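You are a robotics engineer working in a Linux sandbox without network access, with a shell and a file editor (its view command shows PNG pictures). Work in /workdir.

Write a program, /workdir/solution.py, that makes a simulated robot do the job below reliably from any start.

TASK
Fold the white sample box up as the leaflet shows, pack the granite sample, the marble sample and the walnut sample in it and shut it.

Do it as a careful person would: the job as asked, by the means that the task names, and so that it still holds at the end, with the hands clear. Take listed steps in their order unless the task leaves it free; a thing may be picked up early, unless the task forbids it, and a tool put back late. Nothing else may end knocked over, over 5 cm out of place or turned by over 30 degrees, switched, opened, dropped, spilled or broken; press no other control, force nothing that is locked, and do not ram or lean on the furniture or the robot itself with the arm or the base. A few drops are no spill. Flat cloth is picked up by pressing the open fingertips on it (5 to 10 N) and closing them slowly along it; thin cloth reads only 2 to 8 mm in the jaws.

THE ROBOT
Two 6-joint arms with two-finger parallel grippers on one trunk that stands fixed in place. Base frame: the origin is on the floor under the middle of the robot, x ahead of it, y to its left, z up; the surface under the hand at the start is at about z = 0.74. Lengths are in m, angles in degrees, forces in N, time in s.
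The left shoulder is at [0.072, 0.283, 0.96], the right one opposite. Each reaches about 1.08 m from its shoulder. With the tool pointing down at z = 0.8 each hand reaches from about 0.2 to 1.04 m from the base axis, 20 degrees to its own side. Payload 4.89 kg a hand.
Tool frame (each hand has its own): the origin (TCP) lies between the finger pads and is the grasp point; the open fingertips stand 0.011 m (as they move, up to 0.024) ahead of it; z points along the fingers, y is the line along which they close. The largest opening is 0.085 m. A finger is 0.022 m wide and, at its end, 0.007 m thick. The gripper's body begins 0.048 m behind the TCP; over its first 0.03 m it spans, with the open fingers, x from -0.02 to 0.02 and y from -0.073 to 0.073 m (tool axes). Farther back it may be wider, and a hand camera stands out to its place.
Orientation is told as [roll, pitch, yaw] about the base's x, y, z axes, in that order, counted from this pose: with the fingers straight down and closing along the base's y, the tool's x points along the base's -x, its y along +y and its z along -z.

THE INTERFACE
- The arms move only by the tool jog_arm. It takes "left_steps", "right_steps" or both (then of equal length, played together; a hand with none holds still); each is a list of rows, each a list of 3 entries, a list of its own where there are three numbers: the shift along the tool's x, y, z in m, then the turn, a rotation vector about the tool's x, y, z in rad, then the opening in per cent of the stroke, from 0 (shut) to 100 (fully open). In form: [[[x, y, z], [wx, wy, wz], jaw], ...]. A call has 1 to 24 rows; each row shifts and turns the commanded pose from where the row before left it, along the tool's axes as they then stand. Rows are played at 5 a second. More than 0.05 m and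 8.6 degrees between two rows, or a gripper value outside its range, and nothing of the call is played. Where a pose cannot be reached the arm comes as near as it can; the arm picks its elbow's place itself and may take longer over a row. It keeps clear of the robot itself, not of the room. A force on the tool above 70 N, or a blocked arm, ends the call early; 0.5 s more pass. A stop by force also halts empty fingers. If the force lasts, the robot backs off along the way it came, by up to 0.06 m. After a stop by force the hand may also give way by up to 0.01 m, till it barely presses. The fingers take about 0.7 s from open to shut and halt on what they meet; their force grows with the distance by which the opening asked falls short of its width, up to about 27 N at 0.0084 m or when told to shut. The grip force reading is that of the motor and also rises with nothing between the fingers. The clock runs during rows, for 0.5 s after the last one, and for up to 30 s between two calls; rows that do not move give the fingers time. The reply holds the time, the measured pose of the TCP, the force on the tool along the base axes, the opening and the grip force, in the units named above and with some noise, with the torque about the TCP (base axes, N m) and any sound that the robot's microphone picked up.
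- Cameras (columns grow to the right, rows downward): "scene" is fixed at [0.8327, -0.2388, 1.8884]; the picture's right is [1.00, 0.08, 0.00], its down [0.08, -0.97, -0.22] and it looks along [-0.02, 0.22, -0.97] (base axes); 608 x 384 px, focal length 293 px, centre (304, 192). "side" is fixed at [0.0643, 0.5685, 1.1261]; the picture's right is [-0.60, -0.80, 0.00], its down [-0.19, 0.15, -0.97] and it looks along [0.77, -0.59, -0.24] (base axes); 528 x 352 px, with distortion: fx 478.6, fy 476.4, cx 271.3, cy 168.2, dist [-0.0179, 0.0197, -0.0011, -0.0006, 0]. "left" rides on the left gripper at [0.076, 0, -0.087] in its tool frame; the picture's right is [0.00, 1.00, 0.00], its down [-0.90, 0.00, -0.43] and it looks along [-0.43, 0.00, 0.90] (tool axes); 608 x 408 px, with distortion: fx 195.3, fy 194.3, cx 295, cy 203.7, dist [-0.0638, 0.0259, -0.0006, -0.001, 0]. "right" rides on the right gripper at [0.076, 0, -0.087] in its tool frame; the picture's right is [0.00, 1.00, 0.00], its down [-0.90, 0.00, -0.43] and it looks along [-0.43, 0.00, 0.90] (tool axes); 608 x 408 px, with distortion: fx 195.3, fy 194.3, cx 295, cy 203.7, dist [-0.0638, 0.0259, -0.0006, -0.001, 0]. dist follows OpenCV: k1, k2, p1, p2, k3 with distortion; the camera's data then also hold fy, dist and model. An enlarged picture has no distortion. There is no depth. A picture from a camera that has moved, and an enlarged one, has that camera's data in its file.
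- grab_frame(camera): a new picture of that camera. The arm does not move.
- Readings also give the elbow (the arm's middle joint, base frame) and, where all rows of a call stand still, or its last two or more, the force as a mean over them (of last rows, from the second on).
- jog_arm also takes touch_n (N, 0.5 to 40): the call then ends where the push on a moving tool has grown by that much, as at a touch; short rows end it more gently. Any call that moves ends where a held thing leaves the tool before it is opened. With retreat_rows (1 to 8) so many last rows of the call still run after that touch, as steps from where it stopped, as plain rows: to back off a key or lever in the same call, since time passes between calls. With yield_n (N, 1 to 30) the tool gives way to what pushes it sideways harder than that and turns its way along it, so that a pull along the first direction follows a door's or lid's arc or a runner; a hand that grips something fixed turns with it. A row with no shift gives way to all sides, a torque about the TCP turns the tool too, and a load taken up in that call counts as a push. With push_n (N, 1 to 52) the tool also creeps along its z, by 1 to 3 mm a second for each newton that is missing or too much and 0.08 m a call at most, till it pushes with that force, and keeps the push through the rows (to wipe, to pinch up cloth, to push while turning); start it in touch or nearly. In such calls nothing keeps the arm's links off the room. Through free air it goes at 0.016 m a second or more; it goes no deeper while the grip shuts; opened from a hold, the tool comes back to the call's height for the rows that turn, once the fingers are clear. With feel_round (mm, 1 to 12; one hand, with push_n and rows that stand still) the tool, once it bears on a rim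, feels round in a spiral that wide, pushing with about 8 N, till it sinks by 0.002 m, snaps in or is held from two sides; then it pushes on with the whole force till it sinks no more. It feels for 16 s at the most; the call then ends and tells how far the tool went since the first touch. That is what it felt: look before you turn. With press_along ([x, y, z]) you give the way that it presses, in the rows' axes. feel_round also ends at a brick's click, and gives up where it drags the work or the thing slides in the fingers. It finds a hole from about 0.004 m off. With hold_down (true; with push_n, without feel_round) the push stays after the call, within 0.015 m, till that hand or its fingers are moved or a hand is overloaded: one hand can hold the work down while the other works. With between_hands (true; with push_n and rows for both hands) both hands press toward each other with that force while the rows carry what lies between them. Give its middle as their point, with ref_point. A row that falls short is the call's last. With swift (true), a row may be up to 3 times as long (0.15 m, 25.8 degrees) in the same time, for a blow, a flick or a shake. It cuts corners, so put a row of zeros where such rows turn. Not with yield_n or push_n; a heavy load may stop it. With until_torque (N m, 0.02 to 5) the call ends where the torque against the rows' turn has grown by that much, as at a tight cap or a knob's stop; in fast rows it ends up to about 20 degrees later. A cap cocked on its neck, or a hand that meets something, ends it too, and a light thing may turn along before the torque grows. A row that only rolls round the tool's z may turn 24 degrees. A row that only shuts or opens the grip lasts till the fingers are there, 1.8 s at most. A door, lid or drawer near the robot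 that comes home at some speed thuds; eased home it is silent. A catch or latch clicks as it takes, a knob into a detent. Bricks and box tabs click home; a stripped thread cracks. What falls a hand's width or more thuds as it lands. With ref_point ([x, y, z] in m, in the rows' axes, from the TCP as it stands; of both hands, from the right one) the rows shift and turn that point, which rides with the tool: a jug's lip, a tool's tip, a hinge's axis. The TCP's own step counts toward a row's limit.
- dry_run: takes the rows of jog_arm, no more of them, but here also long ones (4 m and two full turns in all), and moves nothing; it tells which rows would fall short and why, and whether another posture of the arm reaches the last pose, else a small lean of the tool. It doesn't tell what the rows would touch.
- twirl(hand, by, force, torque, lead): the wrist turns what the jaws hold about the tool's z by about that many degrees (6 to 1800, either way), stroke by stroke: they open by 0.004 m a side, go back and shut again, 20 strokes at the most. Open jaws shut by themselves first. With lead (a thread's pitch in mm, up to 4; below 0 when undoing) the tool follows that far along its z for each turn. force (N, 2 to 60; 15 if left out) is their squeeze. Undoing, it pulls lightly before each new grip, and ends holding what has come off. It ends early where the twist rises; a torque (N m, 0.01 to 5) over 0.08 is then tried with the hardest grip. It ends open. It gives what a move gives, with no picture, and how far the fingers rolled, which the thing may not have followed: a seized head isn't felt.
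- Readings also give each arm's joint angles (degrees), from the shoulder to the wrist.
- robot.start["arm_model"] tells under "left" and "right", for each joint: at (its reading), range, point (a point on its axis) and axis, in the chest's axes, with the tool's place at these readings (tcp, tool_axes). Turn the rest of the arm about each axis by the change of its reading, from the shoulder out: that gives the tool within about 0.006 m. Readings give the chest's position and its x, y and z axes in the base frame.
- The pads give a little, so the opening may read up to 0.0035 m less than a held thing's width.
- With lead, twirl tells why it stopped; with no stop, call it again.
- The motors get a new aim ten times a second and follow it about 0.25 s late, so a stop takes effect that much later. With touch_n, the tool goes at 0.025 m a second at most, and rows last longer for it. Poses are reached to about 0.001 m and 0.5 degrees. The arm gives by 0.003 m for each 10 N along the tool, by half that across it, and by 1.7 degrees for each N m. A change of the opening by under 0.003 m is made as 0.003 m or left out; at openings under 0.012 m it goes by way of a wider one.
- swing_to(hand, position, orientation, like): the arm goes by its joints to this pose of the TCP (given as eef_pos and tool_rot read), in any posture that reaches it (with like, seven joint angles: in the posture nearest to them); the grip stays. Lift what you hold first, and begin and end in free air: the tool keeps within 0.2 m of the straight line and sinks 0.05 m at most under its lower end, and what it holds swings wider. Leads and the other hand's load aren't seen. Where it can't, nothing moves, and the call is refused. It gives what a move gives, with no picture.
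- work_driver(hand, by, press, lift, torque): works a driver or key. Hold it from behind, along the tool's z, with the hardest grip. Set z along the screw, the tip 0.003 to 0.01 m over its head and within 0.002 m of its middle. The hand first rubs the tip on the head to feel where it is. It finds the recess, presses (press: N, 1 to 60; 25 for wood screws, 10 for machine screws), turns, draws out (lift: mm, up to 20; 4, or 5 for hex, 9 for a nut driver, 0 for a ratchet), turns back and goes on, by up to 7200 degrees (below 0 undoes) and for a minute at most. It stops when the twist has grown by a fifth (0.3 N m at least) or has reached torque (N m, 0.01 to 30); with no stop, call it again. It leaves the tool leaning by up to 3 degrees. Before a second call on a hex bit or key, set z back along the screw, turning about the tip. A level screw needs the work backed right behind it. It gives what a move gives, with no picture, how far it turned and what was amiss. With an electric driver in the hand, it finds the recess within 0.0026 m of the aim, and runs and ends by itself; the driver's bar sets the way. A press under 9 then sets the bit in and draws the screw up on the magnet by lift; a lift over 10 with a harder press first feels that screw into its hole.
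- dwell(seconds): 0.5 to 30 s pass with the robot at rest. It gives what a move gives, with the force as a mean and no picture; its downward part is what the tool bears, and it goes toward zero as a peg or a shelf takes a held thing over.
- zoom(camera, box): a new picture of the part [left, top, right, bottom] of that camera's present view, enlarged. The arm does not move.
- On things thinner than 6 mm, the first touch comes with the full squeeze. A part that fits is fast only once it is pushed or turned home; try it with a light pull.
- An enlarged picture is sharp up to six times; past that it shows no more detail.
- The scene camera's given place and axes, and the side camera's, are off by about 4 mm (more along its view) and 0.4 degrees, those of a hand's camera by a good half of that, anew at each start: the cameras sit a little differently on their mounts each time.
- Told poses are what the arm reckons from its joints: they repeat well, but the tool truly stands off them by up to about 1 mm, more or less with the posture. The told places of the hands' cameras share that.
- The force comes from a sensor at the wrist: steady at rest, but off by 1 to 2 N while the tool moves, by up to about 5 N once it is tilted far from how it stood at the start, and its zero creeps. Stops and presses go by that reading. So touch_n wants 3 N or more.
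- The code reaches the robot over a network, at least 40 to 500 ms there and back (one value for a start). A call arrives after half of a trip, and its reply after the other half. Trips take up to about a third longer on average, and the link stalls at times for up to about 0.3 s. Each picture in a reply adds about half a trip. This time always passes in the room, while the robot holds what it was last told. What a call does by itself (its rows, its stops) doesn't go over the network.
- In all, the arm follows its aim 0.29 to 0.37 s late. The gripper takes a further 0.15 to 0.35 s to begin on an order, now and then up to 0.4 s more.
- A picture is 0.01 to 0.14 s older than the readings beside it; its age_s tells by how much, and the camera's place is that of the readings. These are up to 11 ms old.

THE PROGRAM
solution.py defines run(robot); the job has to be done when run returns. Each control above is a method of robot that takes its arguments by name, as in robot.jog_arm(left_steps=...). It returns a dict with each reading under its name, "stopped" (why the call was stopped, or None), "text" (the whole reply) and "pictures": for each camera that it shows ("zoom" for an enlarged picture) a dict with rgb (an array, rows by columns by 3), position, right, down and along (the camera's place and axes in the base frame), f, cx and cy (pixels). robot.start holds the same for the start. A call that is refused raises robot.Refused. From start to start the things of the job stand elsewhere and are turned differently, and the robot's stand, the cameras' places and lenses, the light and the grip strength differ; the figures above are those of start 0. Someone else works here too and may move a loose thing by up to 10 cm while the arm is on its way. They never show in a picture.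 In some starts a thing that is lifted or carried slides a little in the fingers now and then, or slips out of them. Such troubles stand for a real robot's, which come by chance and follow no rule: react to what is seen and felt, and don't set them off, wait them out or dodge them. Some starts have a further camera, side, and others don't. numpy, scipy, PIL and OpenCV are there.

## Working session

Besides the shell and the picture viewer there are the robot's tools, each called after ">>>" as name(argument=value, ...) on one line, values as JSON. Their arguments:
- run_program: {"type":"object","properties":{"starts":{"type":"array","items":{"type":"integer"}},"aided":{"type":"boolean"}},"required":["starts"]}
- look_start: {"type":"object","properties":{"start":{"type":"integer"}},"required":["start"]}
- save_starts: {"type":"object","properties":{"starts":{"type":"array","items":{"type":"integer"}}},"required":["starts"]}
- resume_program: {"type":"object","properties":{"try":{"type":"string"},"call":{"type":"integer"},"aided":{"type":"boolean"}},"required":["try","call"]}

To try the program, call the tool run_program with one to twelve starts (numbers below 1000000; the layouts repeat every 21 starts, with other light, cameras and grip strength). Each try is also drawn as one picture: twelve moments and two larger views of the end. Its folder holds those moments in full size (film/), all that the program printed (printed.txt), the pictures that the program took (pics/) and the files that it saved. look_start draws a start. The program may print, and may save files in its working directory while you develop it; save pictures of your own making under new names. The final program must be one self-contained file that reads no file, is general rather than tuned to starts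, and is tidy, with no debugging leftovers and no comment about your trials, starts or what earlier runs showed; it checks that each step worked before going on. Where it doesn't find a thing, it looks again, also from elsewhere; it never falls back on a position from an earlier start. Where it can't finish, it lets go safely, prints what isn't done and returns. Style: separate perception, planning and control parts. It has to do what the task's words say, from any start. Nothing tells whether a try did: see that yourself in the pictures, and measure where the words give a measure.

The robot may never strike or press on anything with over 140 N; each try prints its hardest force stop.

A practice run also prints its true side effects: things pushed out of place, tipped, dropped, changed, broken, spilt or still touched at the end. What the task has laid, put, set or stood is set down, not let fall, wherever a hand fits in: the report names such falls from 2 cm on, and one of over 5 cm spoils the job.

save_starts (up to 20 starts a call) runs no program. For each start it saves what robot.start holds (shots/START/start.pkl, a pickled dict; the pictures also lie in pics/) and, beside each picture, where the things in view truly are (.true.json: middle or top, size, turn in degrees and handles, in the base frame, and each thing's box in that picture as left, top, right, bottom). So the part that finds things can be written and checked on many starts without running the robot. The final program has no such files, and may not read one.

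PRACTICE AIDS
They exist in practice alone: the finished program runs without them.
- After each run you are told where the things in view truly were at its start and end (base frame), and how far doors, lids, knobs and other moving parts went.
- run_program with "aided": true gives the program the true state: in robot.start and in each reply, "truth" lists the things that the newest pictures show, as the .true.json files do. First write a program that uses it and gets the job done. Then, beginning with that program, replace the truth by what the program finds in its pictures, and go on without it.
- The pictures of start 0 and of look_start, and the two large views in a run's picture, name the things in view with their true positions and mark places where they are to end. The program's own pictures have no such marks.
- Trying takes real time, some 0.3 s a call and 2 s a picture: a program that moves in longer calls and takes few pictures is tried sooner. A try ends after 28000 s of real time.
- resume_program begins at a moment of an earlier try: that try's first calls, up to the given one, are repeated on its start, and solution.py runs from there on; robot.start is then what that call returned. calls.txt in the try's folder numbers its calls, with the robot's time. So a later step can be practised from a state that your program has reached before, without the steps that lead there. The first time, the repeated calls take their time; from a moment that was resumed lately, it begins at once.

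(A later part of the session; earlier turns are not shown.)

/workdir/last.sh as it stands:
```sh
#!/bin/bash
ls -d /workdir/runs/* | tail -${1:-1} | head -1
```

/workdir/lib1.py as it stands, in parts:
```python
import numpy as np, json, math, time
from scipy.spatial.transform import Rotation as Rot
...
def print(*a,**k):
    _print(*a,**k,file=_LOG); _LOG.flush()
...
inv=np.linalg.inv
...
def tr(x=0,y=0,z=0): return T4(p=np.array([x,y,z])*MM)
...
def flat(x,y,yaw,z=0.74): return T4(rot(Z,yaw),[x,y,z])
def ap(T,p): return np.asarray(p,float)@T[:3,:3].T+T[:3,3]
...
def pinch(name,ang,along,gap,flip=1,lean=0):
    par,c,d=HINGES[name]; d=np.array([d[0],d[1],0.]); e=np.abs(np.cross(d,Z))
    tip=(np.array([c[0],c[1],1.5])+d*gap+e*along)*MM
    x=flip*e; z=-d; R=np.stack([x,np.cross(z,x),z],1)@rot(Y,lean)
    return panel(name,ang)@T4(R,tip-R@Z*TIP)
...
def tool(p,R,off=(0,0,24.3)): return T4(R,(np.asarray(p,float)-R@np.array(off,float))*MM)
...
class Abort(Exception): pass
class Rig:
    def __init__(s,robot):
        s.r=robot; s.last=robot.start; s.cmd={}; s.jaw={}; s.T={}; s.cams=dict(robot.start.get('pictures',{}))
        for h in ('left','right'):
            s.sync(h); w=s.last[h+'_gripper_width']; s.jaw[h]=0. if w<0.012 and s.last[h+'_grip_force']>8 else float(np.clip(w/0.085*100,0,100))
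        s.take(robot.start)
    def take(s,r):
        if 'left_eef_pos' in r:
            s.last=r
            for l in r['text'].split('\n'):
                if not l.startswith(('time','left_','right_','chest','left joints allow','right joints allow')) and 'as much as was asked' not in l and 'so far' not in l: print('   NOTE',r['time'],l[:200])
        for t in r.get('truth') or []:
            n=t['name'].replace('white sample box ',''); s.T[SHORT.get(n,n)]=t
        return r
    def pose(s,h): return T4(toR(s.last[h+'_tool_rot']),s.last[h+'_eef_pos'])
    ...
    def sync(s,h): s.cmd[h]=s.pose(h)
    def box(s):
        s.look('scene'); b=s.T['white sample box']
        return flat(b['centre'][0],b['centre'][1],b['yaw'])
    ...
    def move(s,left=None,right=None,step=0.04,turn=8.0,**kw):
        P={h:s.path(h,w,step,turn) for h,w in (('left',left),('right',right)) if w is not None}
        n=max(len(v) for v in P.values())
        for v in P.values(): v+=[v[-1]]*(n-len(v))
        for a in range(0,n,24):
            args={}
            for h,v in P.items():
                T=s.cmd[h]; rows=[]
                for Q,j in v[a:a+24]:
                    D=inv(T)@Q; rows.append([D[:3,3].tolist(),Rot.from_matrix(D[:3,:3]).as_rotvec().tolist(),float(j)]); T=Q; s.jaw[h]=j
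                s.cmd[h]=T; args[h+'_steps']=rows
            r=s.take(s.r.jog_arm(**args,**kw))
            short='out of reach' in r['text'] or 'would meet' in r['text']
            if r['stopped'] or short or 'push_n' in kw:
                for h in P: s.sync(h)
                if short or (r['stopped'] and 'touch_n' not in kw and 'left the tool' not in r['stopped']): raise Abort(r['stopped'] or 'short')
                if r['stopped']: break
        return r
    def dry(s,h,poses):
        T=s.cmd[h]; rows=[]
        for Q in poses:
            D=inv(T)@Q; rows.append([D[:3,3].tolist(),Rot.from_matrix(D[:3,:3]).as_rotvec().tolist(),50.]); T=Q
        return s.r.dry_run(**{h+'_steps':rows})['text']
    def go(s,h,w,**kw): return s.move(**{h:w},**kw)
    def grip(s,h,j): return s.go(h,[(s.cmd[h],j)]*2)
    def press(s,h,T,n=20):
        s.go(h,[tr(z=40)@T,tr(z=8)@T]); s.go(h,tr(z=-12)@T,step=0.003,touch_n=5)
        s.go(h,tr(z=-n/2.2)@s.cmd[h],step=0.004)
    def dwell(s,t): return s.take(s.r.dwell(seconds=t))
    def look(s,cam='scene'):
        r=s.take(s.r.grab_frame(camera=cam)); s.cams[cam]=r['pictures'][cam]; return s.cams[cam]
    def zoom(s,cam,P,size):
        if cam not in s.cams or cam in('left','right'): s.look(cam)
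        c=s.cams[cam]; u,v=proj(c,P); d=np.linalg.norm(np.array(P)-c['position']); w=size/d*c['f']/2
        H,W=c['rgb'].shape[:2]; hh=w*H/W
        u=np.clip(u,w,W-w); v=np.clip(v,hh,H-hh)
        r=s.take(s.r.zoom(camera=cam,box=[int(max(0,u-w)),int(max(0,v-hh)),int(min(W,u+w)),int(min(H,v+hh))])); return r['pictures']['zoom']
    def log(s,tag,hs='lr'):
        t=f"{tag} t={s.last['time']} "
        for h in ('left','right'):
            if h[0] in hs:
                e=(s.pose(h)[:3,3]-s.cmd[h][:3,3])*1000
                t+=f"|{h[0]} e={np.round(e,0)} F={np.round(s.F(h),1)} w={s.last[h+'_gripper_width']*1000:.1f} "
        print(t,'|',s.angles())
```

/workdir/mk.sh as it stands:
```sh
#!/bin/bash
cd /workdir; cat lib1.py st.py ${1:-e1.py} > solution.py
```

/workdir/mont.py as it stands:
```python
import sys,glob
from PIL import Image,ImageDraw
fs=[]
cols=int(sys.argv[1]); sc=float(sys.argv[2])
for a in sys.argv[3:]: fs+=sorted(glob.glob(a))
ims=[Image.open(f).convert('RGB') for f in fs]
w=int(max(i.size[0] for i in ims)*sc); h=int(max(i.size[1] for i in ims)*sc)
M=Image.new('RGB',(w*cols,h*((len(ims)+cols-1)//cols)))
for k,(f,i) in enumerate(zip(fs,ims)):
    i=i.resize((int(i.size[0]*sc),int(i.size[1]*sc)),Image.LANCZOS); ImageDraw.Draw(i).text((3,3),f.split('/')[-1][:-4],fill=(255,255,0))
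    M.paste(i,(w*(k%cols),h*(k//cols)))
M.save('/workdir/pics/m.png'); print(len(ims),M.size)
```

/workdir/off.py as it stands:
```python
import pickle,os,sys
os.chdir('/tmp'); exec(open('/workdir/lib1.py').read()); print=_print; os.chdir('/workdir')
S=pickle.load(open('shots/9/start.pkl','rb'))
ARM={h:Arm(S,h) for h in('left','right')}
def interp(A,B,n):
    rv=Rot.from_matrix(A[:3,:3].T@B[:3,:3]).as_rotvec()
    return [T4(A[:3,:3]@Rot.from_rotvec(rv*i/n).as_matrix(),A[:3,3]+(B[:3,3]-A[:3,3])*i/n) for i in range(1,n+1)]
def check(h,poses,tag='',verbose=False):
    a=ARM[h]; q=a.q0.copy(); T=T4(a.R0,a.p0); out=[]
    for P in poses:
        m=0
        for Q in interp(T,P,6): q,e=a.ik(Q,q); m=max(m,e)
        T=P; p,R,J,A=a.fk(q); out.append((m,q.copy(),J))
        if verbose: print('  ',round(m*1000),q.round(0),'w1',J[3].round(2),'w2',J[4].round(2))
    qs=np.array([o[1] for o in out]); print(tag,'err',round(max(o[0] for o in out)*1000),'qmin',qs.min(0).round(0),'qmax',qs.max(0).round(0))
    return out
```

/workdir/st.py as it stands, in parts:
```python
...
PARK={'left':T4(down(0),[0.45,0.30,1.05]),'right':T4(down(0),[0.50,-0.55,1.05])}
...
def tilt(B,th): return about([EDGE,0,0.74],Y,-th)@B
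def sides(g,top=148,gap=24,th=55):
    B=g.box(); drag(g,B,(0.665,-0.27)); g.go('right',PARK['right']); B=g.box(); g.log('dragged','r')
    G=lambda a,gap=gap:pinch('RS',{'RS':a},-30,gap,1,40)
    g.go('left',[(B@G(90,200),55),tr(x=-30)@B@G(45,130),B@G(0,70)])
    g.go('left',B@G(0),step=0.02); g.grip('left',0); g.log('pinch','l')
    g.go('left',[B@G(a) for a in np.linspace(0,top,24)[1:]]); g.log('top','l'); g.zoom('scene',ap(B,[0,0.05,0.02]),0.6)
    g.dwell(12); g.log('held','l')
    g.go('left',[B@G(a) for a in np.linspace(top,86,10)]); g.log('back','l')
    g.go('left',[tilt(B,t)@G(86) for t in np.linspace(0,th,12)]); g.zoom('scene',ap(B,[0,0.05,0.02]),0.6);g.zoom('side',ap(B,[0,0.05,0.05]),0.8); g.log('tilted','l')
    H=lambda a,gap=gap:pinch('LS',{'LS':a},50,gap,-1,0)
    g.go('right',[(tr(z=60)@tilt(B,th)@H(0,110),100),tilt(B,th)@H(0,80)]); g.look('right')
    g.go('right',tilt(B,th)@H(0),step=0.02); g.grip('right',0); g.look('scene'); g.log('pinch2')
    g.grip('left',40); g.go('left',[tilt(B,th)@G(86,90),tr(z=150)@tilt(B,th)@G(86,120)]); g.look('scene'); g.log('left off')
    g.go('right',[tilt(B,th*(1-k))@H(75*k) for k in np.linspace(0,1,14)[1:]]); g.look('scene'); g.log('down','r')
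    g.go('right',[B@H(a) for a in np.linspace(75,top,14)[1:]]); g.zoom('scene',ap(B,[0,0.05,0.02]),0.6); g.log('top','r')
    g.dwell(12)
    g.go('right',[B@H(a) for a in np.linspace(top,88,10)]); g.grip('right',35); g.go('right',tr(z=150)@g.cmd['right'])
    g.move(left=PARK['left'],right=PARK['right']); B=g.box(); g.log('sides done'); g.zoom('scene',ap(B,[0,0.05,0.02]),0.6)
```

>>> run_program(starts=[9], aided=true)

```text
start 9: the program ran to its end; ended at 52 s after 22 calls; force stops 0; side effects: sample box right side is still touched; picture: runs/014_start9/film.png
truly, at the start (base frame, m): white sample box middle [0.778, -0.201, 0.741], turned 178.0 degrees; granite sample middle [0.66, 0.168, 0.75], turned -73.0 degrees; white sample box inside top [0.778, -0.202, 0.743], turned 178.0 degrees; marble sample middle [0.778, 0.126, 0.75], turned 118.0 degrees; walnut sample middle [0.931, 0.078, 0.75], turned 153.0 degrees; white sample box right back ear middle [0.655, -0.318, 0.741], turned to 0.0 degrees (shut 90.0, open 0.0); white sample box right side middle [0.66, -0.196, 0.741], turned to 0.0 degrees (shut 90.0, open 0.0); white sample box back wall middle [0.773, -0.324, 0.741], turned to -0.0 degrees (shut 90.0, open 0.0); white sample box right lid wing middle [0.659, -0.44, 0.741], turned to 0.0 degrees (shut 90.0, open 0.0); white sample box right front ear middle [0.665, -0.071, 0.741], turned to 0.0 degrees (shut 90.0, open 0.0); white sample box lid middle [0.768, -0.442, 0.741], turned to 0.0 degrees (shut 90.0, open 0.0); white sample box front wall middle [0.783, -0.078, 0.741], turned to -0.0 degrees (shut 90.0, open 0.0); white sample box wall top middle [0.784, -0.053, 0.741], turned to 0.0 degrees (shut 90.0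, open 0.0); white sample box left back ear middle [0.89, -0.328, 0.741], turned to 0.0 degrees (shut 90.0, open 0.0); white sample box left side middle [0.896, -0.206, 0.741], turned to 0.0 degrees (shut 90.0, open 0.0); white sample box inner wall middle [0.785, -0.028, 0.741], turned to 0.0 degrees (shut 90.0, open 0.0)
truly, at the end (base frame, m): white sample box middle [0.636, -0.261, 0.796], turned -180.0 degrees; granite sample middle [0.66, 0.168, 0.75], turned -73.0 degrees; white sample box inside top [0.634, -0.262, 0.797], turned -180.0 degrees; marble sample middle [0.778, 0.126, 0.75], turned 118.0 degrees; walnut sample middle [0.931, 0.078, 0.75], turned 153.0 degrees; white sample box right side middle [0.563, -0.261, 0.727], turned to 87.4 degrees (shut 90.0, open 0.0); white sample box right front ear middle [0.562, -0.135, 0.725], turned to -5.8 degrees (shut 90.0, open 0.0); white sample box front wall middle [0.636, -0.137, 0.796], turned to 0.3 degrees (shut 90.0, open 0.0); white sample box wall top middle [0.636, -0.112, 0.796], turned to 0.0 degrees (shut 90.0, open 0.0); white sample box inner wall middle [0.635, -0.088, 0.796], turned to 0.0 degrees (shut 90.0, open 0.0); white sample box left side middle [0.701, -0.261, 0.895], turned to 1.1 degrees (shut 90.0, open 0.0); white sample box left back ear middle [0.701, -0.383, 0.894], turned to 0.2 degrees (shut 90.0, open 0.0); white sample box right back ear middle [0.562, -0.383, 0.725], turned to -5.7 degrees (shut 90.0, open 0.0); white sample box back wall middle [0.636, -0.384, 0.796], turned to -0.0 degrees (shut 90.0, open 0.0); white sample box left front ear middle [0.701, -0.135, 0.894], turned to 0.2 degrees (shut 90.0, open 0.0); white sample box left lid wing middle [0.696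, -0.505, 0.887], turned to 0.5 degrees (shut 90.0, open 0.0)
truly, parts that move: white sample box right back ear turns from 90 (shut) to 0 (open) degrees: 0 at the start, -17.1 to 0 on the way, -5.7 at the end; white sample box right side turns from 90 (shut) to 0 (open) degrees: 0 at the start, 0 to 142 on the way, 87.4 at the end; white sample box back wall turns from 90 (shut) to 0 (open) degrees: -0 at the start, -0.4 to 0.2 on the way, -0 at the end; white sample box right lid wing turns from 90 (shut) to 0 (open) degrees: 0 at the start, 0 to 0 on the way, 0 at the end; white sample box right front ear turns from 90 (shut) to 0 (open) degrees: 0 at the start, -17.1 to 0 on the way, -5.8 at the end; white sample box lid turns from 90 (shut) to 0 (open) degrees: 0 at the start, 0 to 0 on the way, 0 at the end; white sample box front wall turns from 90 (shut) to 0 (open) degrees: -0 at the start, -0 to 0.3 on the way, 0.3 at the end; white sample box wall top turns from 90 (shut) to 0 (open) degrees: 0 at the start, 0 to 0 on the way, 0 at the end
```

```bash
cd /workdir; D=$(./last.sh); cat $D/log.txt; python3 mont.py 3 0.7 "$D/pics/*zoom.png"
```

```text
drag t=9.2 |r e=[1. 2. 3.] F=[3.  2.5 7.7] w=86.0  | [0.666, -0.26, 0.741] y-180.0 t0 
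dragged t=12.9 |r e=[-1.  2. -0.] F=[ 0.4 -0.1  0. ] w=85.1  | [0.665, -0.261, 0.742] y-180.0 t0 
pinch t=24.4 |l e=[-0.  0. -0.] F=[ 0.8  0.2 -2.9] w=2.8  | [0.665, -0.26, 0.742] y-180.0 t0 
top t=29.7 |l e=[3. 0. 6.] F=[ 1.5 -1.3 12.5] w=3.9  | [0.669, -0.262, 0.743] y180.0 t1 RS=141 RFE=-12 RBE=-12
held t=42.4 |l e=[3. 0. 6.] F=[-0.5  0.  13.8] w=3.7  | [0.67, -0.262, 0.743] y180.0 t1 RS=142 RFE=-17 RBE=-17
back t=45.1 |l e=[0. 1. 1.] F=[ 1.  -0.9 -1. ] w=2.8  | [0.666, -0.261, 0.742] y-180.0 t0 RS=86 RFE=-6 RBE=-6
tilted t=48.2 |l e=[-0.  2.  1.] F=[-2.2  0.2 -0.9] w=2.8  | [0.636, -0.26, 0.796] y-180.0 t56 RS=87 RFE=-6 RBE=-6
   NOTE 51.6 right hand out of reach, approached as far as the arm can: row 12 (row 12: joint 3 at its end (1 is at the shoulder); short by 0.016 m and 4.0 degrees)
ABORT short
abort t=51.6 |l e=[0. 2. 1.] F=[-2.3 -0.5 -1.6] w=2.8 |r e=[0. 0. 0.] F=[ 0.9  1.1 -0.8] w=85.1  | [0.636, -0.261, 0.796] y-180.0 t56 RS=87 RFE=-6 RBE=-6
3 (1275, 268)
```

View /workdir/pics/m.png

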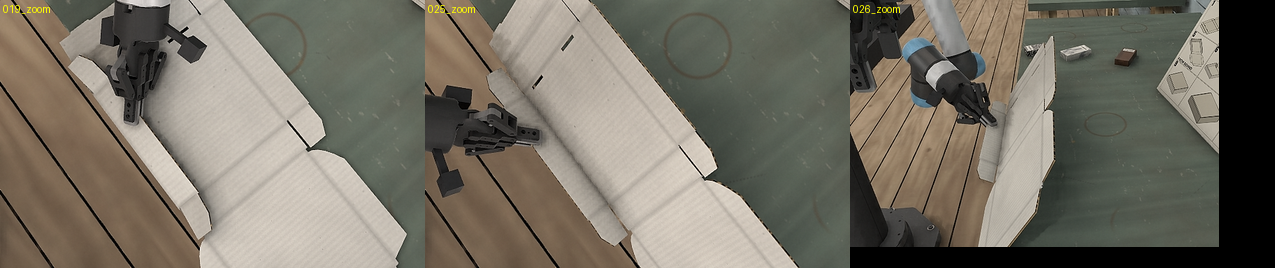

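```bash
cd /workdir; cat > /tmp/a.py <<'E'
exec(open('/workdir/off.py').read()); exec(open('/workdir/st.py').read())
B=flat(0.665,-0.27,180)
for th in(55,65,72):
  for flip,lean in((-1,0),(-1,25),(1,0),(1,-25)):
    H=lambda a,gap=24:pinch('LS',{'LS':a},50,gap,flip,lean)
    P=[PARK['right'],tilt(B,th)@H(0,80),tilt(B,th)@H(0)]+[tilt(B,th*(1-k))@H(80*k) for k in (.25,.5,.75,1)]+[B@H(120),B@H(148)]
    check('right',P,f'{th} {flip} {lean}')
E
python3 /tmp/a.py
```

```text
55 -1 0 err 0 qmin [-33.  -6.  32.  53.  86. -33.] qmax [ -2.  56. 118. 232.  91.  88.]
55 -1 25 err 0 qmin [-33.  -6.  41.  55.  50. -33.] qmax [-10.  57. 118. 226.  90.  81.]
55 1 0 err 0 qmin [-33.  -6.  32.  53.  86. -93.] qmax [ -2.  56. 118. 232.  91. -33.]
55 1 -25 err 0 qmin [ -33.   -6.   41.   55.   50. -105.] qmax [-10.  57. 118. 226.  90. -33.]
65 -1 0 err 0 qmin [-33.  -6.  58.  72.  86. -33.] qmax [ -3.  56. 118. 232.  91.  88.]
65 -1 25 err 0 qmin [-33.  -6.  63.  71.  50. -33.] qmax [-11.  57. 118. 226.  90.  79.]
65 1 0 err 0 qmin [-33.  -6.  58.  72.  86. -93.] qmax [ -3.  56. 118. 232.  91. -33.]
65 1 -25 err 0 qmin [ -33.   -6.   63.   71.   50. -105.] qmax [-11.  57. 118. 226.  90. -33.]
72 -1 0 err 0 qmin [-33.  -6.  71.  83.  86. -33.] qmax [ -3.  56. 118. 232.  91.  88.]
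72 -1 25 err 0 qmin [-33.  -6.  74.  81.  50. -33.] qmax [-11.  57. 118. 226.  90.  78.]
72 1 0 err 0 qmin [-33.  -6.  71.  83.  86. -93.] qmax [ -3.  56. 118. 232.  91. -33.]
72 1 -25 err 0 qmin [ -33.   -6.   74.   81.   50. -105.] qmax [-11.  57. 118. 226.  90. -33.]
```

```bash
cd /workdir; python3 - <<'E'
s=open('st.py').read()
s=s.replace("top=148,gap=24,th=55","top=148,gap=27,th=65").replace("(tr(z=60)@tilt(B,th)@H(0,110),100)","(tilt(B,th)@H(0,110),100)")
open('st.py','w').write(s)
E
./mk.sh
```

```text
(no output)
```

>>> run_program(starts=[9], aided=true)

```text
start 9: the program ran to its end; ended at 86 s after 38 calls; force stops 0; side effects: none; picture: runs/015_start9/film.png
truly, at the start (base frame, m): white sample box middle [0.778, -0.201, 0.741], turned 178.0 degrees; granite sample middle [0.66, 0.168, 0.75], turned -73.0 degrees; white sample box inside top [0.778, -0.202, 0.743], turned 178.0 degrees; marble sample middle [0.778, 0.126, 0.75], turned 118.0 degrees; walnut sample middle [0.931, 0.078, 0.75], turned 153.0 degrees; white sample box right back ear middle [0.655, -0.318, 0.741], turned to 0.0 degrees (shut 90.0, open 0.0); white sample box right side middle [0.66, -0.196, 0.741], turned to 0.0 degrees (shut 90.0, open 0.0); white sample box back wall middle [0.773, -0.324, 0.741], turned to -0.0 degrees (shut 90.0, open 0.0); white sample box right lid wing middle [0.659, -0.44, 0.741], turned to 0.0 degrees (shut 90.0, open 0.0); white sample box right front ear middle [0.665, -0.071, 0.741], turned to 0.0 degrees (shut 90.0, open 0.0); white sample box lid middle [0.768, -0.442, 0.741], turned to 0.0 degrees (shut 90.0, open 0.0); white sample box front wall middle [0.783, -0.078, 0.741], turned to -0.0 degrees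 (shut 90.0, open 0.0); white sample box wall top middle [0.784, -0.053, 0.741], turned to 0.0 degrees (shut 90.0, open 0.0); white sample box left back ear middle [0.89, -0.328, 0.741], turned to 0.0 degrees (shut 90.0, open 0.0); white sample box left side middle [0.896, -0.206, 0.741], turned to 0.0 degrees (shut 90.0, open 0.0); white sample box inner wall middle [0.785, -0.028, 0.741], turned to 0.0 degrees (shut 90.0, open 0.0)
truly, at the end (base frame, m): white sample box middle [0.667, -0.262, 0.742], turned 179.0 degrees; granite sample middle [0.66, 0.168, 0.75], turned -73.0 degrees; white sample box inside top [0.667, -0.264, 0.743], turned 179.0 degrees; marble sample middle [0.778, 0.126, 0.75], turned 118.0 degrees; walnut sample middle [0.931, 0.078, 0.75], turned 153.0 degrees; white sample box right lid wing middle [0.553, -0.504, 0.742], turned to 0.0 degrees (shut 90.0, open 0.0); white sample box right back ear middle [0.563, -0.382, 0.762], turned to -7.6 degrees (shut 90.0, open 0.0); white sample box lid middle [0.662, -0.503, 0.741], turned to 0.0 degrees (shut 90.0, open 0.0); white sample box lid flap middle [0.66, -0.617, 0.741], turned to 0.0 degrees (shut 90.0, open 0.0); white sample box back wall middle [0.664, -0.385, 0.741], turned to -0.0 degrees (shut 90.0, open 0.0); white sample box left lid wing middle [0.771, -0.509, 0.742], turned to 0.9 degrees (shut 90.0, open 0.0); white sample box right side middle [0.568, -0.26, 0.763], turned to 84.3 degrees (shut 90.0, open 0.0); white sample box left back ear middle [0.766, -0.386, 0.763], turned to -10.1 degrees (shut 90.0, open 0.0)
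truly, parts that move: white sample box right back ear turns from 90 (shut) to 0 (open) degrees: 0 at the start, -19 to 0 on the way, -7.6 at the end; white sample box right side turns from 90 (shut) to 0 (open) degrees: 0 at the start, 0 to 142.7 on the way, 84.3 at the end; white sample box back wall turns from 90 (shut) to 0 (open) degrees: -0 at the start, -0.9 to 0.1 on the way, -0 at the end; white sample box right lid wing turns from 90 (shut) to 0 (open) degrees: 0 at the start, 0 to 0 on the way, 0 at the end; white sample box right front ear turns from 90 (shut) to 0 (open) degrees: 0 at the start, -19 to 0 on the way, -7.6 at the end; white sample box lid turns from 90 (shut) to 0 (open) degrees: 0 at the start, -0.1 to 0 on the way, 0 at the end; white sample box front wall turns from 90 (shut) to 0 (open) degrees: -0 at the start, -0 to 0.8 on the way, 0 at the end; white sample box wall top turns from 90 (shut) to 0 (open) degrees: 0 at the start, 0 to 0 on the way, 0 at the end
```

```bash
cd /workdir; D=$(./last.sh); cat $D/log.txt; tail -3 $D/calls.txt | cut -c1-100; python3 mont.py 3 0.7 "$D/pics/*zoom.png"
```

```text
drag t=9.2 |r e=[0. 2. 3.] F=[3.2 1.7 7.3] w=86.0  | [0.667, -0.26, 0.741] y179.0 t0 
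dragged t=12.9 |r e=[-1.  2. -0.] F=[ 0.4 -0.2 -0.1] w=85.1  | [0.667, -0.26, 0.742] y179.0 t0 
pinch t=21.7 |l e=[ 1. -0.  0.] F=[ 0.6  0.2 -2.4] w=2.8  | [0.667, -0.26, 0.742] y179.0 t0 
top t=27.1 |l e=[ 2. -1.  5.] F=[ 1.7 -0.3 10.7] w=3.9  | [0.672, -0.262, 0.743] y179.0 t1 RS=141 RFE=-12 RBE=-12
held t=39.7 |l e=[ 3. -1.  5.] F=[ 6.4 -1.   8.3] w=3.2  | [0.673, -0.261, 0.743] y180.0 t1 RS=143 RFE=-19 RBE=-19
back t=42.4 |l e=[-0. -0.  0.] F=[ 1.6 -1.6 -0.5] w=2.8  | [0.667, -0.261, 0.743] y179.0 t1 RS=86 RFE=-8 RBE=-8
tilted t=45.5 |l e=[-1.  0.  0.] F=[-1.3 -0.5 -0.8] w=2.8  | [0.628, -0.261, 0.802] y178.0 t64 RS=85 RFE=-8 RBE=-8
pinch2 t=52.7 |l e=[-1. -0. -0.] F=[-1.5 -0.1 -1.3] w=2.8 |r e=[-1.  0. -0.] F=[ 0.9  1.3 -0.7] w=2.8  | [0.627, -0.262, 0.802] y178.0 t65 RS=86 RFE=-8 RBE=-8
left off t=56.5 |l e=[ 0. -0.  0.] F=[ 0.1 -0.1 -2.5] w=34.0 |r e=[-1.  0. -1.] F=[ 1.2  1.  -0.8] w=2.8  | [0.627, -0.262, 0.802] y177.0 t65 RS=84 RFE=-8 RBE=-8
down t=59.9 |r e=[-0.  0. -0.] F=[1.2 0.5 0.9] w=3.2  | [0.666, -0.262, 0.742] y179.0 t0 RS=84 LS=73 RFE=-8 RBE=-8
top t=63.3 |r e=[-1.  0.  4.] F=[-2.5 -2.1  6.8] w=4.4  | [0.663, -0.262, 0.741] y178.0 t0 RS=84 LS=140 RFE=-8 LFE=-6 RBE=-8 LBE=-6
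sides done t=85.7 |l e=[-0.  0. -1.] F=[-0.5 -0.5 -0.7] w=34.0 |r e=[-1.  2.  0.] F=[ 0.4  0.2 -0.7] w=29.9  | [0.667, -0.262, 0.742] y179.0 t0 RS=84 LS=87 RFE=-8 LFE=-10 RBE=-8 LBE=-10
36 85.7 s jog_arm
37 85.7 s grab_frame
38 85.8 s zoom
5 (1275, 536)
```

View /workdir/pics/m.png

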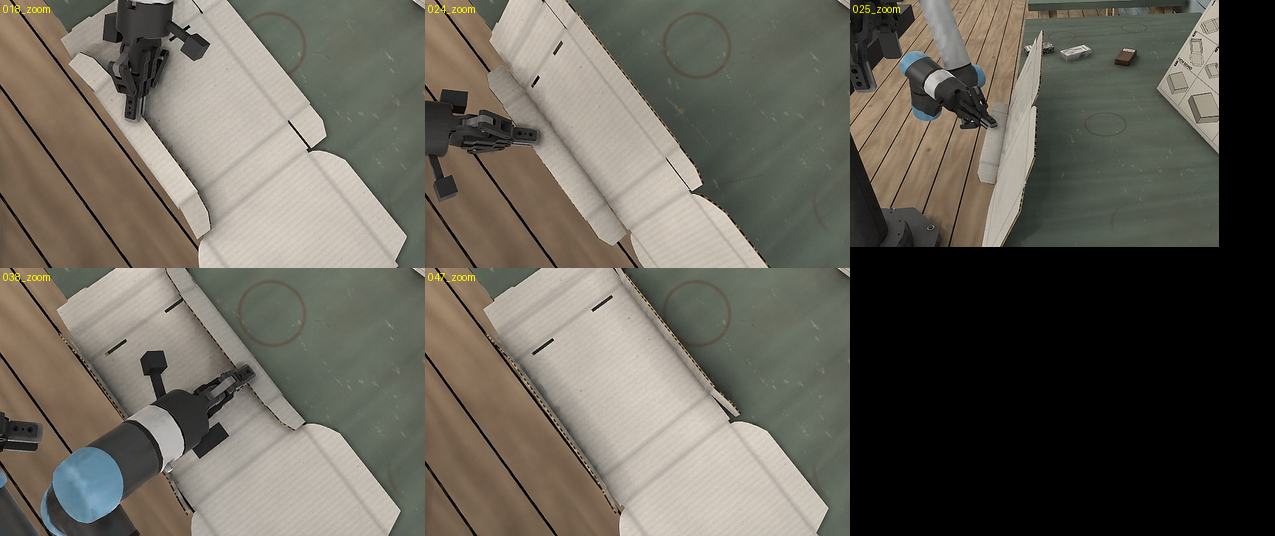

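```bash
cd /workdir
cat >> st.py <<'E'
def reach(w): return 24.3-57*(np.cos(np.radians(5.6))-np.sqrt(1-((w/2-5.56)/57)**2))
def frame(z,x):
    z=np.array(z,float); z/=np.linalg.norm(z); x=np.array(x,float); x-=z*(x@z); x/=np.linalg.norm(x); return np.stack([x,np.cross(z,x),z],1)
def hold(g,h,B,u=-10,v=30,n=20):
    s=1 if h=='right' else -1
    R=frame([0,-s*np.sin(0.6),-np.cos(0.6)],[0,s,0]); T=B@tool([u,v,3+6],R)
    g.go(h,[(tr(z=100)@T,0)]); g.press(h,T,n); g.log('hold',h[0])
def unhold(g,h): g.go(h,tr(z=30)@g.cmd[h],step=0.01); g.go(h,tr(z=100)@g.cmd[h])
def ear(g,h,B,s,e,cam,top=145,rest=85,wait=8):
    def P(a,z=22,r=38):
        d=np.array([-s*np.sin(np.radians(a)),e*np.cos(np.radians(a)),0])
        return B@tool(np.array([s*96.5,e*98,z])+r*d,frame(-Z,cam*d))
    g.go(h,[(P(-8,90),45)]); g.go(h,P(-8),step=0.02); g.grip(h,0); g.look(); g.log('ear pinch',h[0])
    g.go(h,[P(a) for a in np.linspace(-8,top,22)[1:]]); g.look(); g.log('ear top',h[0])
    g.dwell(wait)
    g.go(h,[P(a) for a in np.linspace(top,rest,9)[1:]]); g.grip(h,30); g.go(h,P(rest,90)); g.look(); g.log('ear free',h[0])
def front_ears(g):
    B=g.box(); hold(g,'right',B)
    ear(g,'left',B,1,-1,-1); ear(g,'left',B,-1,-1,1)
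    g.go('left',PARK['left']); g.zoom('scene',ap(B,[0,-0.05,0.02]),0.5); g.log('ears')
E
cat > e1.py <<'E'
def run(robot):
    g=Rig(robot)
    try: front_ears(g)
    except Abort as e: print('ABORT',e); g.look('scene'); g.log('abort')
E
./mk.sh
```

```text
(no output)
```

>>> resume_program(try="runs/015_start9", call=37, aided=true)

```text
start 9: the program ran to its end; ended at 151 s after 29 calls; force stops 0; side effects: sample box is still touched; picture: runs/016_start9/film.png
truly, at the start (base frame, m): white sample box middle [0.778, -0.201, 0.741], turned 178.0 degrees; granite sample middle [0.66, 0.168, 0.75], turned -73.0 degrees; white sample box inside top [0.778, -0.202, 0.743], turned 178.0 degrees; marble sample middle [0.778, 0.126, 0.75], turned 118.0 degrees; walnut sample middle [0.931, 0.078, 0.75], turned 153.0 degrees; white sample box right back ear middle [0.655, -0.318, 0.741], turned to 0.0 degrees (shut 90.0, open 0.0); white sample box right side middle [0.66, -0.196, 0.741], turned to 0.0 degrees (shut 90.0, open 0.0); white sample box back wall middle [0.773, -0.324, 0.741], turned to -0.0 degrees (shut 90.0, open 0.0); white sample box right lid wing middle [0.659, -0.44, 0.741], turned to 0.0 degrees (shut 90.0, open 0.0); white sample box right front ear middle [0.665, -0.071, 0.741], turned to 0.0 degrees (shut 90.0, open 0.0); white sample box lid middle [0.768, -0.442, 0.741], turned to 0.0 degrees (shut 90.0, open 0.0); white sample box front wall middle [0.783, -0.078, 0.741], turned to -0.0 degrees (shut 90.0, open 0.0); white sample box wall top middle [0.784, -0.053, 0.741], turned to 0.0 degrees (shut 90.0, open 0.0); white sample box left back ear middle [0.89, -0.328, 0.741], turned to 0.0 degrees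 (shut 90.0, open 0.0); white sample box left side middle [0.896, -0.206, 0.741], turned to 0.0 degrees (shut 90.0, open 0.0); white sample box inner wall middle [0.785, -0.028, 0.741], turned to 0.0 degrees (shut 90.0, open 0.0)
truly, at the end (base frame, m): white sample box middle [0.668, -0.262, 0.741], turned 180.0 degrees; granite sample middle [0.66, 0.168, 0.75], turned -73.0 degrees; white sample box inside top [0.668, -0.264, 0.743], turned 180.0 degrees; marble sample middle [0.778, 0.126, 0.75], turned 118.0 degrees; walnut sample middle [0.931, 0.078, 0.75], turned 153.0 degrees; white sample box back wall middle [0.667, -0.385, 0.741], turned to 0.0 degrees (shut 90.0, open 0.0); white sample box left side middle [0.766, -0.263, 0.763], turned to 86.9 degrees (shut 90.0, open 0.0); white sample box right side middle [0.57, -0.261, 0.763], turned to 85.1 degrees (shut 90.0, open 0.0); white sample box left back ear middle [0.769, -0.385, 0.763], turned to -10.1 degrees (shut 90.0, open 0.0); white sample box right back ear middle [0.565, -0.383, 0.763], turned to -7.5 degrees (shut 90.0, open 0.0); white sample box left front ear middle [0.739, -0.162, 0.764], turned to 85.0 degrees (shut 90.0, open 0.0); white sample box right front ear middle [0.597, -0.161, 0.765], turned to 84.7 degrees (shut 90.0, open 0.0); white sample box front wall middle [0.669, -0.139, 0.742], turned to 0.0 degrees (shut 90.0, open 0.0); white sample box wall top middle [0.669, -0.114, 0.742], turned to 0.0 degrees (shut 90.0, open 0.0); white sample box lid middle [0.666, -0.503, 0.741], turned to -0.0 degrees (shut 90.0, open 0.0); white sample box inner wall middle [0.669, -0.089, 0.742], turned to -0.0 degrees (shut 90.0, open 0.0)
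truly, parts that move: white sample box right back ear turns from 90 (shut) to 0 (open) degrees: 0 at the start, -19 to 0 on the way, -7.5 at the end; white sample box right side turns from 90 (shut) to 0 (open) degrees: 0 at the start, 0 to 142.7 on the way, 85.1 at the end; white sample box back wall turns from 90 (shut) to 0 (open) degrees: -0 at the start, -0.9 to 0.1 on the way, 0 at the end; white sample box right lid wing turns from 90 (shut) to 0 (open) degrees: 0 at the start, 0 to 0 on the way, 0 at the end; white sample box right front ear turns from 90 (shut) to 0 (open) degrees: 0 at the start, -19 to 145 on the way, 84.7 at the end; white sample box lid turns from 90 (shut) to 0 (open) degrees: 0 at the start, -0.1 to 0 on the way, -0 at the end; white sample box front wall turns from 90 (shut) to 0 (open) degrees: -0 at the start, -0 to 0.8 on the way, 0 at the end; white sample box wall top turns from 90 (shut) to 0 (open) degrees: 0 at the start, 0 to 0 on the way, 0 at the end
```

```bash
cd /workdir; D=$(./last.sh); cat $D/log.txt; tail -3 $D/calls.txt | cut -c1-100; python3 mont.py 3 0.7 "$D/pics/*zoom.png"
```

```text
   NOTE 85.7 taken
hold t=93.1 |r e=[ 0. -0.  9.] F=[-4.8  1.8 21.6] w=0.0  | [0.667, -0.262, 0.741] y179.0 t0 RS=84 LS=87 RFE=-8 LFE=-10 RBE=-8 LBE=-10
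ear pinch t=101.4 |l e=[-0.  1. -2.] F=[ 0.9 -0.7  0.4] w=2.8  | [0.667, -0.262, 0.741] y179.0 t0 RS=90 LS=87 RFE=-8 LFE=-10 RBE=-8 LBE=-10
ear top t=106.4 |l e=[ 0.  0. -2.] F=[ 2.  -3.9  0.2] w=2.8  | [0.667, -0.262, 0.741] y179.0 t0 RS=90 LS=87 RFE=145 LFE=-10 RBE=-8 LBE=-10
ear free t=120.0 |l e=[ 1.  1. -1.] F=[-0.2 -0.5 -0.6] w=26.0  | [0.668, -0.262, 0.741] y179.0 t0 RS=85 LS=87 RFE=85 LFE=-10 RBE=-8 LBE=-10
ear pinch t=126.6 |l e=[ 0.  1. -2.] F=[ 3.1 -0.8 -0.5] w=3.2  | [0.668, -0.262, 0.741] y179.0 t0 RS=85 LS=90 RFE=85 LFE=-8 RBE=-8 LBE=-10
ear top t=131.7 |l e=[-1.  1. -2.] F=[-1.9 -4.9  1.1] w=2.8  | [0.667, -0.262, 0.741] y179.0 t0 RS=85 LS=90 RFE=85 LFE=145 RBE=-8 LBE=-10
ear free t=145.7 |l e=[-0.  3. -2.] F=[ 0.1 -0.1 -0.7] w=26.0  | [0.668, -0.262, 0.741] y179.0 t0 RS=85 LS=87 RFE=85 LFE=85 RBE=-8 LBE=-10
ears t=150.4 |l e=[ 1.  0. -1.] F=[-0.2 -0.6 -0.3] w=26.0 |r e=[1. 0. 8.] F=[ 0.3  2.8 20.4] w=0.0  | [0.668, -0.262, 0.741] y180.0 t0 RS=85 LS=87 RFE=85 LFE=85 RBE=-8 LBE=-10
64 145.8 s grab_frame
65 150.4 s jog_arm
66 150.5 s zoom
1 (1275, 268)
```

```bash
cd /workdir; cat >> st.py <<'E'
def d2(a): return np.array([np.cos(np.radians(a)),np.sin(np.radians(a))])
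def roll_pose(B,u,fw,rel,t,w=None,rho=30,off=(0,0)):
    th=fw+rel; P2=np.array([0,1.5])+43*d2(fw)+6.8*d2(fw+rel/2); n=d2(th-90); zd=-d2(90-t); o=d2(180-t)
    if th<90-t: K=P2+41*d2(th)+1.5*n+11*zd-6*o
    else:
        K=P2+rho*d2(th)+1.5*n
        if n@o<0: K=K-6*o
    if w is None: w=(1.5-K[0])/np.cos(np.radians(t))
    c=K-w/2*o+np.array(off)
    R=frame([0,-zd[0],zd[1]],[1,0,0])
    return (B@tool([u,-101.6-c[0],c[1]],R,(0,0,reach(w))),w/0.85)
def roll(g,B):
    P=lambda *a,**k:roll_pose(B,*a,**k)
    u=84
    g.go('left',[P(u,0,0,50,0,off=(25,80)),P(u,0,0,50,0,off=(14,-6))]); g.go('left',[P(u,0,0,50,0,off=(0,-6))],step=0.006); g.look(); g.log('under','l')
    g.go('left',[P(u-max(0,a-15)*0.9,a,min(a,12),50,0) for a in range(0,66,5)]); g.look(); g.log('65','l'); u=40
    g.go('left',[P(u,68,12,48,20),P(u,72,12,47,45)]+[P(u,a,12,45,45) for a in (76,80,85,90)]); g.look(); g.log('90','l'); g.zoom('scene',ap(B,[0,-0.1,0.03]),0.4)
    g.go('left',[P(u,90,r,np.interp(r,[45,90],[45,28]),45) for r in range(20,91,7)]); g.look(); g.log('rel90','l'); g.zoom('scene',ap(B,[0,-0.1,0.03]),0.4)
    g.go('left',[P(u,90,r,np.interp(r,[90,135,160],[28,8,0])) for r in range(96,141,6)]); g.look(); g.log('rel138','l')
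    g.go('left',[P(u,90,r,np.interp(r,[90,135,160],[28,8,0])) for r in range(144,163,6)]); g.look(); g.log('rel162','l')
    T,_=P(u,90,180,0); g.go('left',[(T,0)]*4); g.look(); g.log('squeezed','l')
    g.grip('left',30); g.go('left',tr(z=100)@T); g.go('left',PARK['left']); g.zoom('scene',ap(B,[0,-0.1,0.03]),0.4); g.log('rolled','l')
E
cat > e1.py <<'E'
def run(robot):
    g=Rig(robot)
    try: roll(g,g.box())
    except Abort as e: print('ABORT',e); g.look('scene'); g.log('abort')
E
./mk.sh; cat > /tmp/a.py <<'E'
exec(open('/workdir/off.py').read()); exec(open('/workdir/st.py').read())
B=flat(0.667,-0.262,180); P=lambda *a,**k:roll_pose(B,*a,**k)[0]
check('left',[P(84,0,0,50,0,off=(25,80)),P(84,0,0,50,0),P(40,65,12,50,0),P(40,90,90,28,45),P(40,90,180,0)],verbose=True)
E
python3 /tmp/a.py
```

```text
   0 [ 14.  40. 109. 165.  42.  21.] w1 [0.52 0.3  0.95] w2 [0.49 0.18 0.95]
   0 [ 16.  51. 105. 175.  43.  24.] w1 [0.53 0.28 0.87] w2 [0.49 0.16 0.87]
   0 [ 20.  47.  94. 163.  44.  29.] w1 [0.58 0.23 0.95] w2 [0.54 0.11 0.95]
   0 [ 29.  50.  79. 144.  66.  32.] w1 [0.6  0.11 0.99] w2 [ 0.54 -0.    0.99]
   0 [ 36.  56.  61. 117.  90.  36.] w1 [ 0.62 -0.    1.02] w2 [ 0.55 -0.1   1.02]
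 err 0 qmin [ 14.  40.  61. 117.  42.  21.] qmax [ 36.  56. 109. 175.  90.  36.]
```

>>> resume_program(try="runs/016_start9", call=65, aided=true)

```text
start 9: the program ran to its end; ended at 179 s after 22 calls; force stops 0; side effects: sample box is still touched; picture: runs/017_start9/film.png
truly, at the start (base frame, m): white sample box middle [0.778, -0.201, 0.741], turned 178.0 degrees; granite sample middle [0.66, 0.168, 0.75], turned -73.0 degrees; white sample box inside top [0.778, -0.202, 0.743], turned 178.0 degrees; marble sample middle [0.778, 0.126, 0.75], turned 118.0 degrees; walnut sample middle [0.931, 0.078, 0.75], turned 153.0 degrees; white sample box right back ear middle [0.655, -0.318, 0.741], turned to 0.0 degrees (shut 90.0, open 0.0); white sample box right side middle [0.66, -0.196, 0.741], turned to 0.0 degrees (shut 90.0, open 0.0); white sample box back wall middle [0.773, -0.324, 0.741], turned to -0.0 degrees (shut 90.0, open 0.0); white sample box right lid wing middle [0.659, -0.44, 0.741], turned to 0.0 degrees (shut 90.0, open 0.0); white sample box right front ear middle [0.665, -0.071, 0.741], turned to 0.0 degrees (shut 90.0, open 0.0); white sample box lid middle [0.768, -0.442, 0.741], turned to 0.0 degrees (shut 90.0, open 0.0); white sample box front wall middle [0.783, -0.078, 0.741], turned to -0.0 degrees (shut 90.0, open 0.0); white sample box wall top middle [0.784, -0.053, 0.741], turned to 0.0 degrees (shut 90.0, open 0.0); white sample box left back ear middle [0.89, -0.328, 0.741], turned to 0.0 degrees (shut 90.0, open 0.0); white sample box left side middle [0.896, -0.206, 0.741], turned to 0.0 degrees (shut 90.0, open 0.0); white sample box inner wall middle [0.785, -0.028, 0.741], turned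 to 0.0 degrees (shut 90.0, open 0.0)
truly, at the end (base frame, m): white sample box middle [0.669, -0.257, 0.741], turned 180.0 degrees; granite sample middle [0.66, 0.168, 0.75], turned -73.0 degrees; white sample box inside top [0.669, -0.259, 0.743], turned 180.0 degrees; marble sample middle [0.778, 0.126, 0.75], turned 118.0 degrees; walnut sample middle [0.931, 0.078, 0.75], turned 153.0 degrees; white sample box back wall middle [0.669, -0.381, 0.742], turned to 0.0 degrees (shut 90.0, open 0.0); white sample box left side middle [0.767, -0.257, 0.763], turned to 86.9 degrees (shut 90.0, open 0.0); white sample box left back ear middle [0.771, -0.38, 0.763], turned to -10.1 degrees (shut 90.0, open 0.0); white sample box right side middle [0.571, -0.257, 0.763], turned to 85.1 degrees (shut 90.0, open 0.0); white sample box right back ear middle [0.568, -0.38, 0.763], turned to -7.5 degrees (shut 90.0, open 0.0); white sample box left front ear middle [0.74, -0.157, 0.764], turned to 85.6 degrees (shut 90.0, open 0.0); white sample box inner wall middle [0.669, -0.146, 0.794], turned to 37.1 degrees (shut 90.0, open 0.0); white sample box front wall middle [0.669, -0.142, 0.758], turned to 50.1 degrees (shut 90.0, open 0.0); white sample box right front ear middle [0.598, -0.157, 0.765], turned to 85.9 degrees (shut 90.0, open 0.0); white sample box wall top middle [0.669, -0.129, 0.778], turned to 53.6 degrees (shut 90.0, open 0.0); white sample box lid middle [0.669, -0.499, 0.742], turned to -0.0 degrees (shut 90.0, open 0.0)
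truly, parts that move: white sample box right back ear turns from 90 (shut) to 0 (open) degrees: 0 at the start, -7.6 to 0 on the way, -7.5 at the end; white sample box right side turns from 90 (shut) to 0 (open) degrees: 0 at the start, 0 to 90.1 on the way, 85.1 at the end; white sample box back wall turns from 90 (shut) to 0 (open) degrees: -0 at the start, -0 to -0 on the way, 0 at the end; white sample box right lid wing turns from 90 (shut) to 0 (open) degrees: 0 at the start, 0 to 0 on the way, 0 at the end; white sample box right front ear turns from 90 (shut) to 0 (open) degrees: 0 at the start, -8.1 to 145 on the way, 85.9 at the end; white sample box lid turns from 90 (shut) to 0 (open) degrees: 0 at the start, 0 to 0 on the way, -0 at the end; white sample box front wall turns from 90 (shut) to 0 (open) degrees: -0 at the start, -0 to 90.9 on the way, 50.1 at the end; white sample box wall top turns from 90 (shut) to 0 (open) degrees: 0 at the start, 0 to 97.8 on the way, 53.6 at the end
```

```bash
cd /workdir; D=$(./last.sh); cat $D/log.txt; tail -3 $D/calls.txt | cut -c1-100; python3 mont.py 3 0.7 "$D/pics/*zoom.png"
```

```text
under t=155.3 |l e=[2. 2. 1.] F=[-1.8  1.5 -0.5] w=0.0  | [0.668, -0.263, 0.741] y180.0 t0 RS=85 LS=87 RFE=85 LFE=85 RBE=-8 LBE=-10
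65 t=158.9 |l e=[2. 2. 1.] F=[ 1.   0.6 -1.5] w=0.0  | [0.669, -0.263, 0.741] y179.0 t0 RS=85 LS=86 RFE=85 LFE=86 RBE=-8 LBE=-10 FW=63 WT=7 IW=6
90 t=160.9 |l e=[2. 2. 1.] F=[2.  0.6 0.3] w=44.9  | [0.669, -0.263, 0.741] y179.0 t0 RS=84 LS=86 RFE=89 LFE=89 RBE=-8 LBE=-10 FW=87 WT=7 IW=6
rel90 t=164.0 |l e=[2. 2. 3.] F=[-1.4  1.7  3.6] w=45.3  | [0.669, -0.263, 0.741] y179.0 t0 RS=85 LS=86 RFE=96 LFE=96 RBE=-8 LBE=-10 FW=91 WT=62 IW=13
   NOTE 167.5 stopped in row 8 (left hand): the held thing left the tool; the commanded pose is now the measured one
rel138 t=167.5 |l e=[0. 0. 0.] F=[ 1.2 -0.6  1.3] w=29.7  | [0.669, -0.263, 0.741] y179.0 t0 RS=90 LS=90 RFE=90 LFE=90 RBE=-8 LBE=-10 FW=88 WT=98 IW=22
   NOTE 169.9 stopped in row 4 (left hand): the held thing left the tool; the commanded pose is now the measured one
rel162 t=169.9 |l e=[0. 0. 0.] F=[-0.4 -0.9  1. ] w=23.7  | [0.669, -0.262, 0.741] y179.0 t0 RS=89 LS=89 RFE=89 LFE=89 RBE=-8 LBE=-10 FW=88 WT=94 IW=54
squeezed t=171.5 |l e=[ 0. -2.  6.] F=[ 1.2 -3.4  8.5] w=16.8  | [0.669, -0.262, 0.742] y-180.0 t0 RS=89 LS=89 RFE=90 LFE=90 RBE=-8 LBE=-10 FW=88 WT=89 IW=73
rolled t=179.0 |l e=[-2. -1.  2.] F=[ 0.2 -0.8 -0.9] w=25.3  | [0.669, -0.257, 0.741] y180.0 t0 RS=85 LS=87 RFE=86 LFE=86 RBE=-8 LBE=-10 FW=50 WT=54 IW=37
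85 175.5 s jog_arm
86 179.0 s jog_arm
87 179.1 s zoom
3 (1275, 268)
```

View /workdir/pics/m.png

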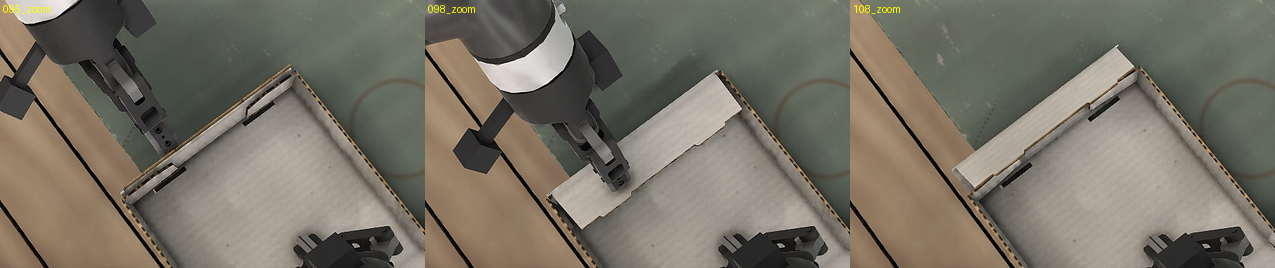

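```bash
cd /workdir; sed -n '76,84p' runs/017_start9/calls.txt; python3 - <<'E'
s=open('lib1.py').read()
a=s.index("        for a in range(0,n,24):"); b=s.index("    def dry(")
s=s[:a]+"""        a=0; again=0
        while a<n:
            args={}
            for h,v in P.items():
                T=s.cmd[h]; rows=[]
                for Q,j in v[a:a+24]:
                    D=inv(T)@Q; rows.append([D[:3,3].tolist(),Rot.from_matrix(D[:3,:3]).as_rotvec().tolist(),float(j)]); T=Q; s.jaw[h]=j
                s.cmd[h]=T; args[h+'_steps']=rows
            r=s.take(s.r.jog_arm(**args,**kw))
            short='out of reach' in r['text'] or 'would meet' in r['text']
            if r['stopped'] or short or 'push_n' in kw:
                for h in P: s.sync(h)
            if short: raise Abort('short')
            if r['stopped'] and 'left the tool' in r['text']:
                m=re.search(r'stopped in row (\\d+)',r['text']); again+=1
                if again>12: raise Abort('left')
                a+=(int(m.group(1))-1) if m else len(rows)-1
                continue
            if r['stopped']:
                if 'touch_n' in kw: break
                raise Abort(r['stopped'])
            a+=24
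        return r
"""+s[b:]
s=s.replace("import numpy as np, json, math, time","import numpy as np, json, math, time, re")
s=s.replace("""w={s.last[h+'_gripper_width']*1000:.1f} \"""","""w={s.last[h+'_gripper_width']*1000:.1f}/{s.last[h+'_grip_force']:.0f} \"""")
open('lib1.py','w').write(s)
E
cat > e1.py <<'E'
def test(g):
    B=g.box(); print(g.pose('left'))
    T,_=roll_pose(B,40,90,180,0); print(T)
    T=tr(z=4)@T
    g.go('left',[(T,0)]*2); g.look(); g.log('squeezed','l')
    g.dwell(2); g.look(); g.log('squeezed','l')
    for k in (2,4,6):
        g.go('left',tr(z=k)@T); g.look(); g.log(f'up{k}','l')
    g.grip('left',30); g.go('left',tr(z=100)@T); g.go('left',PARK['left']); g.zoom('scene',ap(B,[0,-0.1,0.03]),0.4); g.log('rolled','l')
def run(robot):
    g=Rig(robot)
    try: test(g)
    except Abort as e: print('ABORT',e); g.look('scene'); g.log('abort')
E
./mk.sh
```

```text
76 164.1 s grab_frame
77 164.2 s zoom
78 167.5 s jog_arm
79 167.5 s grab_frame
80 169.9 s jog_arm
81 170.0 s grab_frame
82 171.5 s jog_arm
83 171.6 s grab_frame
84 173.3 s jog_arm
```

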